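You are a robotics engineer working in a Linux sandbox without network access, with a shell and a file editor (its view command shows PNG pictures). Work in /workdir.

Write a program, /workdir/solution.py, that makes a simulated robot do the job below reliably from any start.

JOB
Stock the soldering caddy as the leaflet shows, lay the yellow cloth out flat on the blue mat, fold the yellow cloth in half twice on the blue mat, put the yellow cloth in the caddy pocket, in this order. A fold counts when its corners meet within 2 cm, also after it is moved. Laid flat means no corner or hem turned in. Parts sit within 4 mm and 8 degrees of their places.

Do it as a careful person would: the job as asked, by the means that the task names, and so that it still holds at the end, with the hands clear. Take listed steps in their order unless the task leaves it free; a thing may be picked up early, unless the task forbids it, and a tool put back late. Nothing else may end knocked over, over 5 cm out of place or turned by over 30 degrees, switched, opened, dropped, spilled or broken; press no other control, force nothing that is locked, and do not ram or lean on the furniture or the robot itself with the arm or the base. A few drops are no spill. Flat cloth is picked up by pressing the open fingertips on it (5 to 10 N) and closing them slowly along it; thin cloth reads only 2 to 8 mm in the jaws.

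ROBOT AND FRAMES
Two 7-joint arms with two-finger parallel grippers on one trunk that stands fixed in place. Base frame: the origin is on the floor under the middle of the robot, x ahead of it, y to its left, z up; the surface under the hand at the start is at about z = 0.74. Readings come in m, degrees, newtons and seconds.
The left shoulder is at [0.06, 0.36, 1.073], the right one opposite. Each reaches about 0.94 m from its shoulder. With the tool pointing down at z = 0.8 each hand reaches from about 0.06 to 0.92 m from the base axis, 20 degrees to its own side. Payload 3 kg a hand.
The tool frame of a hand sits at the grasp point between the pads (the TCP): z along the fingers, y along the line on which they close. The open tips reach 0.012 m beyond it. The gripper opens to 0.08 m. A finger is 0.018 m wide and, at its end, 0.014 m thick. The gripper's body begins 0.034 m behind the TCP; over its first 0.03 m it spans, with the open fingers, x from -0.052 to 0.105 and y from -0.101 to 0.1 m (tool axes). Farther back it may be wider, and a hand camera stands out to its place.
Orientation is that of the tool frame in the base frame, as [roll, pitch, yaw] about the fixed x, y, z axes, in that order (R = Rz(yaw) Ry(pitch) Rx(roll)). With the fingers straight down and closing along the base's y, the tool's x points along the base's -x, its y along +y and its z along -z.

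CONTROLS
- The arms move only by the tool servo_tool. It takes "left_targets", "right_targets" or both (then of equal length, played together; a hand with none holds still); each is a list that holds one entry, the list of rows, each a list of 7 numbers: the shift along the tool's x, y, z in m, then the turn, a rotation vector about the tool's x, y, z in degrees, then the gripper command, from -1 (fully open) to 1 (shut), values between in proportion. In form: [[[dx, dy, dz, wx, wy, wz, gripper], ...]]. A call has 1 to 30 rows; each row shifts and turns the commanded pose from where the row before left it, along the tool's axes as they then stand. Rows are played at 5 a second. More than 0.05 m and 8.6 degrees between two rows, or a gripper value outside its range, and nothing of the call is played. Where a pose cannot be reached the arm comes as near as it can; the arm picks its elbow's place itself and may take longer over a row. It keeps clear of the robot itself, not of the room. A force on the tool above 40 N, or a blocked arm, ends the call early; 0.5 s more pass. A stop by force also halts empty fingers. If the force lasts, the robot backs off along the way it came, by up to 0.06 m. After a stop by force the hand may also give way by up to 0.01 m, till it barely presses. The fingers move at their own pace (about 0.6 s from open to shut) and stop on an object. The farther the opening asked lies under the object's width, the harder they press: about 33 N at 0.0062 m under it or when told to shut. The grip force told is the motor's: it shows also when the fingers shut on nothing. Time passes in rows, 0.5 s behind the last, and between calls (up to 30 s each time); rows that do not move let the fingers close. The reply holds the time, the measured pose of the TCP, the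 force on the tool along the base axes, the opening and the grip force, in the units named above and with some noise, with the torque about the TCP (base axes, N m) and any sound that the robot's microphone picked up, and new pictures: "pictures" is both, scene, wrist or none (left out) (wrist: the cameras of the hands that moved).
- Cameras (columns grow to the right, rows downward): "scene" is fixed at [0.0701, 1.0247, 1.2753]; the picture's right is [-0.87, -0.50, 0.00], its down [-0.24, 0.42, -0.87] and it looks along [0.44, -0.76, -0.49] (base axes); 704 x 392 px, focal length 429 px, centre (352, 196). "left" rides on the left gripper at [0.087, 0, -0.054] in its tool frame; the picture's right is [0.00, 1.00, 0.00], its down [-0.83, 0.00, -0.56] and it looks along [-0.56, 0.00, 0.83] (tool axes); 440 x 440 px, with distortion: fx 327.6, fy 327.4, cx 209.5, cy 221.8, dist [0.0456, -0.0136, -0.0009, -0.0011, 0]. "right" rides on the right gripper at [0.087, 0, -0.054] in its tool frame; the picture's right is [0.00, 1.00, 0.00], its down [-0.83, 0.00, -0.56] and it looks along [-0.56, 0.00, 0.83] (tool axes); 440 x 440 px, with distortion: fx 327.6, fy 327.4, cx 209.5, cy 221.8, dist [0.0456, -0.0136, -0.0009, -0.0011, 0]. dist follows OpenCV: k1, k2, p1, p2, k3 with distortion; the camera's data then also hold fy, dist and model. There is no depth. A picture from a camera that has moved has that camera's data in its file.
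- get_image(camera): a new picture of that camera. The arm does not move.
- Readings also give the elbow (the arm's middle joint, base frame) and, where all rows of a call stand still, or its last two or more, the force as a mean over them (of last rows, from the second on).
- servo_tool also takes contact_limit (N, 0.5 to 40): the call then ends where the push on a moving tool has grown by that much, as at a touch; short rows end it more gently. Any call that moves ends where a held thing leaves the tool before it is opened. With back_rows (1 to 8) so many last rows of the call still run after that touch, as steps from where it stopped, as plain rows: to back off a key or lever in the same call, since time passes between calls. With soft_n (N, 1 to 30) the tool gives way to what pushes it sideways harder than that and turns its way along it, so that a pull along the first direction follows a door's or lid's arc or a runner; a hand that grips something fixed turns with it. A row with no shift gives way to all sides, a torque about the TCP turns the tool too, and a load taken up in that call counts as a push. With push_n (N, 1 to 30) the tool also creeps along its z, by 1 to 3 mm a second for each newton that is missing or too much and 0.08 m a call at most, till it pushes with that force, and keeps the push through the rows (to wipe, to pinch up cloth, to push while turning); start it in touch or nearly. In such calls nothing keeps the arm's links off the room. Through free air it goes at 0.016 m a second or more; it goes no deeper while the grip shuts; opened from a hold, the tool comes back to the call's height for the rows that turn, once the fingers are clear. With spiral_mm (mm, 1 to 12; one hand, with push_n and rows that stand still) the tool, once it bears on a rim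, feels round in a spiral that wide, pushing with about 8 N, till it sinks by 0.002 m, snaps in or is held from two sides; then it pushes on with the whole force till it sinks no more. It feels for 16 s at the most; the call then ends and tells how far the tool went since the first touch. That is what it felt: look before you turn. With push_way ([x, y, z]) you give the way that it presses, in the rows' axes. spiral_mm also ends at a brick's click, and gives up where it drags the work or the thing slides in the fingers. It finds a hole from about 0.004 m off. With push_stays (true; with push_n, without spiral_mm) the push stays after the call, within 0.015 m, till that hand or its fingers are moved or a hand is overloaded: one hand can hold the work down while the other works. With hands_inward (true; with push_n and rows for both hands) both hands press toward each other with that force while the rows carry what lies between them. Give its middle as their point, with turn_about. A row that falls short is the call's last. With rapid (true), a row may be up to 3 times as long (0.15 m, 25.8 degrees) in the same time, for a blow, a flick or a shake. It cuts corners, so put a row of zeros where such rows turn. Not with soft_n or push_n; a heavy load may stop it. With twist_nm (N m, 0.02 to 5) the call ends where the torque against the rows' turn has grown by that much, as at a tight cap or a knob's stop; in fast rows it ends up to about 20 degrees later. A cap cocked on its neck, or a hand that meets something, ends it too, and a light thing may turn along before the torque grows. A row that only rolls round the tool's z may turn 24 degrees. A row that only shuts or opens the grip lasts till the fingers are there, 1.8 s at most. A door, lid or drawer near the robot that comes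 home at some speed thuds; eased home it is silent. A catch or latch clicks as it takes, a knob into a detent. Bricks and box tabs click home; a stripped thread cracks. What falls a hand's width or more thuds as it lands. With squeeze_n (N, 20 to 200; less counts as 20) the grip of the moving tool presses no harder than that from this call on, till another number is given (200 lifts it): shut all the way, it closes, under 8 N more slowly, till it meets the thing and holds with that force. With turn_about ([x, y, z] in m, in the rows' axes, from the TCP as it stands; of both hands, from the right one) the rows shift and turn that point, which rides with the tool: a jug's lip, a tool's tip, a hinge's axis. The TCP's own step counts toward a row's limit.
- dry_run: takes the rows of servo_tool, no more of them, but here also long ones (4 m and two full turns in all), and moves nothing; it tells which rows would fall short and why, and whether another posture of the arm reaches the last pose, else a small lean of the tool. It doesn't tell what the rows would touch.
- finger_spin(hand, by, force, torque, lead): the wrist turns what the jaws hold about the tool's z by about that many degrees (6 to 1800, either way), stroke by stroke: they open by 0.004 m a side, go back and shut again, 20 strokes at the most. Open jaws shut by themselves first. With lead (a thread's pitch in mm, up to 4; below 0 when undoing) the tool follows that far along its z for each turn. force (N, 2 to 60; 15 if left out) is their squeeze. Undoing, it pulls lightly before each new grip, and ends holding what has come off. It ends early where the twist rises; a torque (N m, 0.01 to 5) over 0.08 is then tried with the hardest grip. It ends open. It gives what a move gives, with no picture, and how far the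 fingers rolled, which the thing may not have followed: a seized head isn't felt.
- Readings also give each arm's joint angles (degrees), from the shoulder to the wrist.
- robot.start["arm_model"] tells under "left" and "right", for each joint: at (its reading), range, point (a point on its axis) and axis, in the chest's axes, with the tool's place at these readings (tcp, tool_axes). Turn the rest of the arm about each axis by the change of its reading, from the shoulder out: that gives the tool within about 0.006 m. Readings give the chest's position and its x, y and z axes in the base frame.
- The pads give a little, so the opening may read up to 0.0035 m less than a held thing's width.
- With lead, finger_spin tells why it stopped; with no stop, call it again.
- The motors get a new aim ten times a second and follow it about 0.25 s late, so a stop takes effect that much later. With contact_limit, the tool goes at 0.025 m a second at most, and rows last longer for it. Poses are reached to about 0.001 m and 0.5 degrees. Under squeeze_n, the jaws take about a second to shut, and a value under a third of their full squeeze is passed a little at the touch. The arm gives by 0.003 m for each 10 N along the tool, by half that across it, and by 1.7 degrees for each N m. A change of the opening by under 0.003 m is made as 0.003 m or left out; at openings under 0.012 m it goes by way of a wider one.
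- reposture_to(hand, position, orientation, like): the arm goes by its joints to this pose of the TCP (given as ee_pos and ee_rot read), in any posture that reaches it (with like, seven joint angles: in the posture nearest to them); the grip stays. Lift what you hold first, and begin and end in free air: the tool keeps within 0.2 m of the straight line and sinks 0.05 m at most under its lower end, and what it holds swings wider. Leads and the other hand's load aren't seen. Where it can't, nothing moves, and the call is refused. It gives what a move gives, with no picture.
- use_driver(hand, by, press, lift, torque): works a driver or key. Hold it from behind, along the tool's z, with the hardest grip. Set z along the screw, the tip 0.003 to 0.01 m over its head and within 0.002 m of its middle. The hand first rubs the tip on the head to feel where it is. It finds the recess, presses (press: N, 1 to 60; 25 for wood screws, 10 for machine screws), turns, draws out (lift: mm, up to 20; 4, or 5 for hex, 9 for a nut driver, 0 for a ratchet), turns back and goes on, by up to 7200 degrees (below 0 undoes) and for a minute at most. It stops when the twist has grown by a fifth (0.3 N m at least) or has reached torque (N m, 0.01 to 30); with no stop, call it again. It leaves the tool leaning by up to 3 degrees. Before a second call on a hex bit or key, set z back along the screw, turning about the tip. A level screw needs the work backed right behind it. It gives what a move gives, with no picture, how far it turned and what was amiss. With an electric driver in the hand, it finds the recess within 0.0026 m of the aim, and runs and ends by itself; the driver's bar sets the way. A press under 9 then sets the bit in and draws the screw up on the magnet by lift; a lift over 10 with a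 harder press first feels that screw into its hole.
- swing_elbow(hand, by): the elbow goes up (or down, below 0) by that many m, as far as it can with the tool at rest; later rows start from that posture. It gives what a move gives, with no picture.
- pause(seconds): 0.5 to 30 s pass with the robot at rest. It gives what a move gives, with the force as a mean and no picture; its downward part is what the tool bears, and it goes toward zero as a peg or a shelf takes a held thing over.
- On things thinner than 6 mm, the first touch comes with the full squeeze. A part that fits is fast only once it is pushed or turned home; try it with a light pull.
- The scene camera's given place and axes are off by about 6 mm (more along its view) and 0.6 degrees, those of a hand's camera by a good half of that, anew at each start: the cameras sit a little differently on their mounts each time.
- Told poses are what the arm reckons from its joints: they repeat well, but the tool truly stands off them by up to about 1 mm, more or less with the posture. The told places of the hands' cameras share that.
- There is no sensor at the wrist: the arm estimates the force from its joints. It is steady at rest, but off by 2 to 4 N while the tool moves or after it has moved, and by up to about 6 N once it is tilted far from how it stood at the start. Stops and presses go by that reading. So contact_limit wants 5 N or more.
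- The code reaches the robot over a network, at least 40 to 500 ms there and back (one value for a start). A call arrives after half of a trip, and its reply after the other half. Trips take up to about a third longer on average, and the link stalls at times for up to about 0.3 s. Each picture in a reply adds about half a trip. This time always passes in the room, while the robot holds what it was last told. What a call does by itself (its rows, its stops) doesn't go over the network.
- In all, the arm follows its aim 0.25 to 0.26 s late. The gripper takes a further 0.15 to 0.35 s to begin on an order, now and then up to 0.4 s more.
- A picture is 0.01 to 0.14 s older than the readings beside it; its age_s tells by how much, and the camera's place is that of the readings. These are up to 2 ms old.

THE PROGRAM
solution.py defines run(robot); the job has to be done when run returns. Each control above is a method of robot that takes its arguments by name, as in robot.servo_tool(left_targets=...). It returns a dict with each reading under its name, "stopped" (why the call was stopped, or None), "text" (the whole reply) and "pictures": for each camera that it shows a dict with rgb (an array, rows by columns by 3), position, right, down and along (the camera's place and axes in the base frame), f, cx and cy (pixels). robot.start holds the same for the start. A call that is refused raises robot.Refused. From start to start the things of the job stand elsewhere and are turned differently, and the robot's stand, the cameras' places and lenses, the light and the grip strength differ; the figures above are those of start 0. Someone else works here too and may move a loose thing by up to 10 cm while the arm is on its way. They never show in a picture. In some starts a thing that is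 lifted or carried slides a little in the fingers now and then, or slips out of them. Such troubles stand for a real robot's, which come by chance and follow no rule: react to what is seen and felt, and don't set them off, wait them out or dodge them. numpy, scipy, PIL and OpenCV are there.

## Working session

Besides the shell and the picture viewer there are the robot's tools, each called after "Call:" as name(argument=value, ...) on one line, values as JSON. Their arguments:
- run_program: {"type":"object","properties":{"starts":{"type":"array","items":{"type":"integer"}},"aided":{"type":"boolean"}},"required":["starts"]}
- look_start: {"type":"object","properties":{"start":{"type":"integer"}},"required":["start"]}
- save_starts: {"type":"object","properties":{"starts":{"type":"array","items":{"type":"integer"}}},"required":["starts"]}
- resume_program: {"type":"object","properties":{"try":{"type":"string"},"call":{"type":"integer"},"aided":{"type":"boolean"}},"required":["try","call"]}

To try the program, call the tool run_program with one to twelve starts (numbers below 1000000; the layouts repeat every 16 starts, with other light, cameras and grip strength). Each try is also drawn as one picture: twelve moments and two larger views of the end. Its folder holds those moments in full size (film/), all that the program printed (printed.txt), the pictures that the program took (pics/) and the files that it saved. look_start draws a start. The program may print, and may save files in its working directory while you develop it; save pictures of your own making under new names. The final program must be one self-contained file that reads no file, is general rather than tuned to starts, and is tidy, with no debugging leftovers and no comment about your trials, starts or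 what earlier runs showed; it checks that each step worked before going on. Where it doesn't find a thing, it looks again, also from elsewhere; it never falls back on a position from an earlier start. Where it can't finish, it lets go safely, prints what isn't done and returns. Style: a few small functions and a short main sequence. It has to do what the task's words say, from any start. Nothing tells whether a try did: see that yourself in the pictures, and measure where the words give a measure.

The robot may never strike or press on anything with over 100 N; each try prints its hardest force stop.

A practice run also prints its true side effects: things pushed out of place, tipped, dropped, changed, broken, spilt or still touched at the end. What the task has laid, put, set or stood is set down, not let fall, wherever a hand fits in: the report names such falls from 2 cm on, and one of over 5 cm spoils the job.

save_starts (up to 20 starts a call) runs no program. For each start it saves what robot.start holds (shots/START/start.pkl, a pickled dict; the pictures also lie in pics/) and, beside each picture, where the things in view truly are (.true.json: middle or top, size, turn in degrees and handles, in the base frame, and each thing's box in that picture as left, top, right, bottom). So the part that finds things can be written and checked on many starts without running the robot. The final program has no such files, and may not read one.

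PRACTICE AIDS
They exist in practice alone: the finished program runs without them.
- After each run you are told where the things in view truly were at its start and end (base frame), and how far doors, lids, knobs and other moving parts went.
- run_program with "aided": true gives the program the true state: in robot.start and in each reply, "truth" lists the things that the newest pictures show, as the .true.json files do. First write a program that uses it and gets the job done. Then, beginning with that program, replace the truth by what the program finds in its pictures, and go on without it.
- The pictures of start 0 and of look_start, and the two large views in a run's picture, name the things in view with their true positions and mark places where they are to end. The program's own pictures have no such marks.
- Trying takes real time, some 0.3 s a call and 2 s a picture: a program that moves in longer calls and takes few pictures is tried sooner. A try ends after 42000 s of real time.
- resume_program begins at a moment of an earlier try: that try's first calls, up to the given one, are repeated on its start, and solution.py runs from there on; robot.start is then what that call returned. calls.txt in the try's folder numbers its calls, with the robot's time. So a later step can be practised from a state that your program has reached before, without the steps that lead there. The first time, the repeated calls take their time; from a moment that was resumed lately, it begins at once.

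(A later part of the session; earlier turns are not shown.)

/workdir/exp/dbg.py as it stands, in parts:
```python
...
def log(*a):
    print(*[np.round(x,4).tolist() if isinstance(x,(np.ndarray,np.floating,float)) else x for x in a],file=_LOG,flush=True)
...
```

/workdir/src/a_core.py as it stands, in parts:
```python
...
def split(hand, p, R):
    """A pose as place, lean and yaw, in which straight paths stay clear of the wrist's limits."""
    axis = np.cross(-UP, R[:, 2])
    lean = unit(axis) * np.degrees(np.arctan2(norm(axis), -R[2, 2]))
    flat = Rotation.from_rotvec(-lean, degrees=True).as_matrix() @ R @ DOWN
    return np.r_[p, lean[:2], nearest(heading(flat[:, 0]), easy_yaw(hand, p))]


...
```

```bash
cd /workdir && grep -h "POCKET\|TWICE" runs/054_start833/log.txt runs/054_start835/log.txt runs/054_start844/log.txt runs/053_start816/log.txt runs/053_start827/log.txt runs/054_start843/log.txt runs/054_start842/log.txt | cut -c1-330; cat exp/dbg.py | head -70
```

```text
TWICE gaps [7, 13, 16, 19, 20, 20] xy [[619, -85], [614, -91], [614, -78], [621, -77]] z [19, 1, 1, 2] top 19 open 0.26
POCKET gaps [6, 8, 12, 19, 22, 22] xy [[603, 201], [600, 210], [606, 212], [610, 205]] z [35, 15, 16, 18] top 35 open 0.26
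TWICE gaps [8, 10, 11, 11, 15, 19] xy [[586, -192], [579, -195], [573, -198], [583, -197]] z [14, 14, 1, 5] top 24 open 0.26
POCKET gaps [4, 8, 9, 20, 23, 26] xy [[561, 100], [557, 98], [540, 107], [558, 99]] z [28, 28, 15, 20] top 33 open 0.27
TWICE gaps [7, 15, 16, 19, 21, 26] xy [[581, -183], [582, -204], [587, -192], [588, -186]] z [5, 1, 15, 19] top 26 open 0.26
TWICE gaps [5, 13, 16, 17, 21, 23] xy [[584, -196], [584, -199], [586, -180], [582, -183]] z [1, 17, 5, 4] top 23 open 0.26
TWICE gaps [6, 13, 17, 18, 19, 22] xy [[584, -196], [588, -198], [590, -180], [586, -184]] z [1, 17, 5, 4] top 20 open 0.26
TWICE gaps [6, 13, 17, 18, 19, 22] xy [[584, -196], [590, -198], [592, -180], [588, -184]] z [1, 17, 4, 4] top 20 open 0.26
POCKET gaps [5, 7, 8, 20, 21, 22] xy [[557, 106], [550, 98], [564, 108], [560, 110]] z [15, 33, 19, 20] top 33 open 0.26
TWICE gaps [8, 12, 14, 14, 17, 19] xy [[623, -208], [634, -207], [629, -195], [630, -205]] z [1, 16, 10, 3] top 19 open 0.27
POCKET gaps [7, 8, 13, 16, 21, 22] xy [[651, 112], [660, 96], [660, 111], [657, 114]] z [15, 28, 24, 17] top 38 open 0.25
TWICE gaps [5, 14, 14, 16, 16, 20] xy [[629, -198], [630, -202], [629, -218], [637, -210]] z [4, 1, 1, 10] top 27 open 0.26
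POCKET gaps [8, 9, 13, 13, 15, 16] xy [[661, 106], [661, 103], [653, 99], [661, 95]] z [22, 15, 15, 28] top 34 open 0.25
TWICE gaps [5, 7, 9, 9, 9, 12] xy [[664, -148], [670, -148], [672, -140], [672, -145]] z [1, 8, 4, 2] top 19 open 0.26
POCKET gaps [4, 5, 5, 18, 21, 21] xy [[589, 163], [606, 157], [610, 160], [609, 157]] z [15, 19, 17, 15] top 36 open 0.26
TWICE gaps [16, 17, 17, 21, 29, 31] xy [[657, -166], [659, -149], [670, -138], [676, -149]] z [1, 1, 2, 14] top 22 open 0.27
TWICE gaps [2, 7, 8, 13, 13, 14] xy [[655, -132], [651, -145], [657, -136], [656, -135]] z [2, 1, 9, 8] top 22 open 0.26
POCKET gaps [2, 8, 9, 11, 14, 15] xy [[610, 155], [602, 155], [611, 149], [611, 149]] z [17, 15, 26, 24] top 30 open 0.26
TWICE gaps [5, 7, 7, 12, 12, 16] xy [[657, -133], [650, -134], [646, -136], [656, -136]] z [12, 12, 1, 8] top 18 open 0.27
POCKET gaps [4, 5, 5, 10, 12, 13] xy [[612, 158], [608, 157], [606, 157], [611, 155]] z [27, 27, 15, 23] top 29 open 0.26
TWICE gaps [6, 7, 11, 13, 13, 15] xy [[602, -211], [606, -212], [603, -217], [598, -223]] z [2, 7, 11, 1] top 21 open 0.26
POCKET gaps [5, 7, 10, 11, 11, 12] xy [[560, 62], [563, 55], [557, 56], [555, 60]] z [16, 22, 25, 15] top 28 open 0.25
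import time as _time, os as _os
_T0=_time.time()
_LOG=open('log.txt','w')
try: START=int(_os.getcwd().split('start')[-1])
except Exception: START=0
VAR=START//16
TRUTH={}
def log(*a):
    print(*[np.round(x,4).tolist() if isinstance(x,(np.ndarray,np.floating,float)) else x for x in a],file=_LOG,flush=True)
def note_truth(reply):
    for t in reply.get('truth') or []: TRUTH[t['name']]=t
def say(rig, tag, hands=HANDS):
    n=rig.now
    log(tag, 't',n['t'], 'real %.0f'%(_time.time()-_T0), *[f"| {h[0]} {n[h+'_ee_pos']} F {n[h+'_ft_force']} w {n[h+'_grip_width']}" for h in hands])
def cl(tag):
    c=TRUTH.get('yellow cloth')
    if c: log(tag,c['own_corners'],'open',c['lies_open'],'top',c['top_z'],{k:v for k,v in c.items() if k not in ('name','centre','corners','own_corners','lies_open','top_z','box')} or '')
TN={'mask bottle':'solder mask bottle','tinner pot':'tip tinner pot','paste jar':'solder paste jar'}
def tell(part, text):
    t=TRUTH.get(TN.get(part.name,part.name))
    if not part.pose: return log('  ',part.name,text,'NOT FOUND',t and t['centre'])
    log('  ',part.name,text,'at',part.pose[0].round(3),'tilt %.0f'%part.tilt(),*(['err',((part.pose[0]-t['centre'])*1000).round(1),'true tilt',t['tilt']] if t else []))
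def true(): return np.array(TRUTH['yellow cloth']['own_corners'])
def gaps(tag):
    if 'yellow cloth' not in TRUTH: return
    c=true(); t=TRUTH['yellow cloth']; log(tag,'gaps',(np.sort([norm(c[i]-c[j]) for i in range(4) for j in range(i)])*1000).round().astype(int),'xy',(c[:,:2]*1000).round().astype(int),'z',((c[:,2]-MAT)*1000).round().astype(int),'top',round((t['top_z']-MAT)*1000),'open',t['lies_open'])
def aimed(grips):
    if 'yellow cloth' not in TRUTH: return
    c=true()[:,:2]; v=unit(grips[0].point-grips[1].point); u=-across(v); q=(c-grips[0].point)@np.c_[u,v]; o=np.argsort(-q[:,1])
    log('AIM off',np.round([-1000*q[o[:2],0].mean(),-1000*q[o[2:],0].mean()],1),'len',np.round(1000*abs(q[o[::2],0]-q[o[1::2],0])),'z',((true()[o,2]-MAT)*1000).round(),'w',grips[0].wide,'open',TRUTH['yellow cloth']['lies_open'])
```

```bash
cd /workdir && cat t_track2.py; python3 t_track2.py 054 835 833 842 839 | cut -c1-200; python3 t_track2.py 053 827 816 | cut -c1-200
```

```text
# layers through fold 2 and the pocket, relative to the inner layers. t_track2.py RUN starts
import sys,re,numpy as np
def P(l): return np.c_[np.array(eval(re.search(r' xy (\[\[.*?\]\])',l)[1])),eval(re.search(r' z (\[.*?\])',l)[1])].astype(float)
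for s in sys.argv[2:]:
    L=open('runs/%s_start%s/log.txt'%(sys.argv[1],s)).read().split('\n'); flat=None; on=False
    for l in L:
        if l.startswith('close'):
            c=np.array(eval(l[6:l.index(' open')]))
            if float(l.split('open ')[1].split()[0])>.85: flat=(c-[0,0,.74])*1000; on=False
        if l.startswith('ONCE'):
            q=flat-flat.mean(0); o=[int(np.argmax(q[:,:2]@d)) for d in ((-1,.8),(.8,1),(1,-.8),(-.8,-1))]; on=True; print(s,flat[o,2].round().astype(int))
        elif on and l.startswith(('hanging','draped','pull gaps','comb','regrip gaps','TWICE','POCKET','stack gaps','down','carried')):
            c=P(l)[o]; h=0
            if not l.startswith(('POCKET','down','carried','comb')): h=np.radians(float([k for k in L if k.startswith('  place')][-1].split('] ')[1].split()[0]))
            A=np.array([[np.cos(h),-np.sin(h)],[np.sin(h),np.cos(h)]]); q=np.c_[(c[:,:2]-c[1:3,:2].mean(0))@A,c[:,2]-(c[1:3,2].mean() if l.startswith(('hang','carr','pull')) else 0)].round().astype(int)
            print('   %-8s'%l.split()[0],*[k+str(q[:,i].tolist()).replace(', ',',').ljust(18) for i,k in enumerate('uvz')])
835 [ 7  1 10  3]
   hanging  u[12,12,-12,-20]    v[-1,-2,2,0]        z[6,0,0,5]         
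   comb     u[0,6,-6,-13]       v[1,4,-4,-5]        z[12,11,1,1]       
   draped   u[-5,2,-2,-12]      v[1,2,-2,1]         z[14,14,5,1]       
   TWICE    u[-5,2,-2,-12]      v[1,2,-2,1]         z[14,14,5,1]       
   stack    u[-2,4,-4,-15]      v[0,0,0,4]          z[12,11,6,1]       
   carried  u[14,12,-12,-26]    v[1,-2,2,4]         z[6,2,-2,2]        
   down     u[-2,2,-2,-20]      v[-2,0,0,8]         z[28,28,20,15]     
   POCKET   u[-2,2,-2,-20]      v[-2,0,0,8]         z[28,28,20,15]     
833 [12  7  1  5]
   hanging  u[33,16,-16,-12]    v[-9,1,-1,-5]       z[11,-2,2,4]       
   comb     u[2,3,-3,-4]        v[-12,0,0,-16]      z[18,1,1,1]        
   draped   u[-4,3,-3,-11]      v[-9,-2,2,-8]       z[19,2,1,1]        
   TWICE    u[-4,3,-3,-11]      v[-7,-2,2,-8]       z[19,2,1,1]        
   stack    u[-2,3,-3,-14]      v[-7,-2,2,-7]       z[19,1,1,1]        
   carried  u[30,14,-14,-14]    v[-2,-1,1,0]        z[9,-2,2,3]        
   down     u[-5,2,-2,-8]       v[-8,-4,4,2]        z[35,18,16,15]     
   POCKET   u[-5,2,-2,-8]       v[-8,-4,4,2]        z[35,18,16,15]     
842 [1 1 3 8]
   hanging  u[25,5,-5,-12]      v[-12,-5,5,-10]     z[7,-1,1,6]        
   comb     u[-2,2,-2,-6]       v[-8,0,0,-12]       z[11,7,2,1]        
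   draped   u[-4,1,-1,-11]      v[-5,-1,1,-7]       z[10,7,2,1]        
   TWICE    u[-4,1,-1,-11]      v[-4,-1,1,-7]       z[11,7,2,1]        
   stack    u[-1,2,-2,-14]      v[-3,-2,2,-4]       z[10,6,1,1]        
   carried  u[18,7,-7,-18]      v[-4,-5,5,-1]       z[9,0,0,3]         
   down     u[-4,2,-2,-6]       v[-2,-4,4,2]        z[25,22,16,15]     
   POCKET   u[-4,2,-2,-6]       v[-2,-4,4,2]        z[25,22,16,15]     
842 [ 3  3 11  2]
842 [ 3  3 11  2]
839 [7 1 6 3]
   hanging  u[7,2,-2,-15]       v[-8,1,-1,-5]       z[0,-2,2,2]        
   comb     u[3,1,-1,-1]        v[2,4,-4,-9]        z[9,5,3,1]         
   draped   u[4,3,-3,-6]        v[-1,3,-3,-4]       z[10,7,4,1]        
   TWICE    u[3,3,-3,-6]        v[0,3,-3,-4]        z[10,7,4,1]        
   stack    u[4,2,-2,-7]        v[-2,2,-2,-2]       z[10,7,4,1]        
   carried  u[9,1,-1,-12]       v[0,2,-2,-4]        z[2,-1,1,-2]       
   down     u[0,1,-1,-4]        v[2,2,-2,-4]        z[25,21,18,15]     
   POCKET   u[0,1,-1,-4]        v[1,3,-3,-3]        z[25,21,18,15]     
827 [3 1 1 7]
   hanging  u[22,8,-8,-12]      v[-9,4,-4,-5]       z[6,-1,1,5]        
   comb     u[-2,0,0,-10]       v[-5,2,-2,-7]       z[8,5,1,1]         
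   draped   u[-4,1,-1,-9]       v[-4,2,-2,-2]       z[8,4,2,1]         
   TWICE    u[-4,1,-1,-9]       v[-4,2,-2,-2]       z[8,4,2,1]         
   stack    u[-4,2,-2,-13]      v[-4,2,-2,-1]       z[6,4,1,1]         
   carried  u[22,8,-8,-13]      v[-2,2,-2,-4]       z[9,0,0,4]         
   down     u[-4,0,0,-20]       v[-2,2,-2,4]        z[20,17,15,15]     
   POCKET   u[-4,0,0,-20]       v[-2,2,-2,4]        z[19,17,15,15]     
827 [ 4 14  4  4]
   hanging  u[18,11,-11,-28]    v[-8,4,-4,-3]       z[-1,-4,4,8]       
   comb     u[13,7,-7,-15]      v[-6,6,-6,-22]      z[13,4,1,1]        
   draped   u[9,8,-8,-15]       v[-9,3,-3,-18]      z[14,2,1,1]        
   TWICE    u[9,7,-7,-15]       v[-9,3,-3,-19]      z[14,2,1,1]        
816 [7 3 2 2]
   hanging  u[16,8,-8,-11]      v[-13,3,-3,-10]     z[4,0,0,4]         
   comb     u[6,0,0,-8]         v[-8,6,-6,-12]      z[13,6,2,1]        
   draped   u[2,1,-1,-9]        v[-9,5,-5,-7]       z[15,8,3,1]        
   TWICE    u[2,1,-1,-9]        v[-8,5,-5,-5]       z[16,10,3,1]       
   stack    u[2,2,-2,-13]       v[-9,4,-4,-1]       z[15,7,2,1]        
   carried  u[18,4,-4,-4]       v[-15,-1,1,-5]      z[6,0,0,2]         
   down     u[2,2,-2,-6]        v[-17,-1,1,-1]      z[28,24,17,15]     
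   POCKET   u[2,2,-2,-8]        v[-16,-2,2,0]       z[28,24,17,15]     
816 [ 1  2  1 10]
   hanging  u[18,14,-14,-18]    v[-18,2,-2,-14]     z[2,0,0,5]         
   comb     u[8,0,0,-4]         v[-11,2,-2,-19]     z[11,5,1,1]        
   draped   u[4,0,0,-7]         v[-12,2,-2,-17]     z[11,5,1,1]        
   TWICE    u[4,0,0,-7]         v[-12,2,-2,-17]     z[10,4,1,1]        
   stack    u[5,1,-1,-8]        v[-12,2,-2,-16]     z[9,3,1,1]         
   carried  u[16,14,-14,-12]    v[-9,3,-3,-10]      z[2,0,0,0]         
   down     u[0,0,0,-8]         v[-10,2,-2,-6]      z[28,22,15,15]     
   POCKET   u[0,0,0,-8]         v[-10,2,-2,-6]      z[28,22,15,15]     
```

```bash
cd /workdir && cat > t_h0.py <<'EOF'
import sys,re,glob,numpy as np
R=[]
for run in sys.argv[1:]:
  for f in sorted(glob.glob(f'runs/{run}_start*/log.txt')):
    L=open(f).read().split('\n'); c=None
    for i,l in enumerate(L):
        if l.startswith('close'):
            c=np.array(eval(l[6:l.index(' open')]))
        elif l.startswith('  gate') and c is not None:
            a=re.findall(r'\[.*?\]',l); s=np.array(eval(a[0]))*1000; h=np.array(eval(a[1]))*1000; F=float(l.split()[1])*1000
            q=c[:,:2]-c[:,:2].mean(0); o=[int(np.argmax(q@d)) for d in ((-1,.8),(.8,1),(1,-.8),(-.8,-1))]; z=(c[o,2]-.74)*1000
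            R.append((F,*s,*h,*z))
R=np.array(R); ok=(R[:,0]<12.5)&(R[:,1]<12.5)&(R[:,3]<12.5)
print(len(R),ok.sum())
for k in (0,3):
  print('corner',k)
  for lo,hi in ((0,1),(1,3),(3,4.3),(4.3,5.3),(5.3,6.8),(6.8,9),(9,12),(12,40)):
    r=R[ok&(R[:,5+k]>=lo)&(R[:,5+k]<hi)]
    print('  h',lo,hi,len(r),np.sort(r[:,9+k]).round().astype(int).tolist())
EOF
python3 t_h0.py 053 054
```

```text
193 99
corner 0
  h 0 1 14 [1, 1, 1, 1, 1, 1, 1, 1, 1, 1, 2, 2, 2, 8]
  h 1 3 7 [1, 1, 1, 1, 2, 3, 5]
  h 3 4.3 15 [1, 1, 1, 1, 1, 1, 3, 3, 4, 5, 5, 5, 8, 9, 9]
  h 4.3 5.3 10 [1, 2, 3, 4, 5, 5, 5, 6, 7, 10]
  h 5.3 6.8 17 [6, 6, 6, 6, 7, 7, 7, 7, 7, 8, 8, 8, 8, 9, 10, 11, 12]
  h 6.8 9 6 [7, 9, 9, 10, 10, 10]
  h 9 12 22 [7, 9, 9, 10, 10, 11, 11, 11, 11, 12, 12, 12, 12, 12, 13, 13, 13, 13, 13, 13, 14, 14]
  h 12 40 8 [13, 13, 13, 13, 14, 15, 16, 17]
corner 3
  h 0 1 17 [1, 1, 1, 1, 1, 1, 1, 1, 1, 1, 1, 1, 2, 2, 2, 2, 3]
  h 1 3 11 [1, 1, 1, 1, 2, 3, 3, 4, 4, 4, 5]
  h 3 4.3 10 [1, 2, 3, 4, 4, 4, 4, 5, 6, 7]
  h 4.3 5.3 5 [5, 5, 5, 7, 19]
  h 5.3 6.8 11 [1, 4, 5, 7, 7, 7, 7, 8, 8, 10, 10]
  h 6.8 9 9 [1, 8, 8, 8, 12, 12, 12, 13, 14]
  h 9 12 23 [10, 10, 11, 11, 11, 12, 12, 12, 12, 13, 13, 13, 13, 14, 14, 14, 14, 14, 14, 14, 14, 14, 15]
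  h 12 40 13 [13, 13, 13, 15, 15, 17, 17, 20, 20, 23, 23, 23, 25]
```

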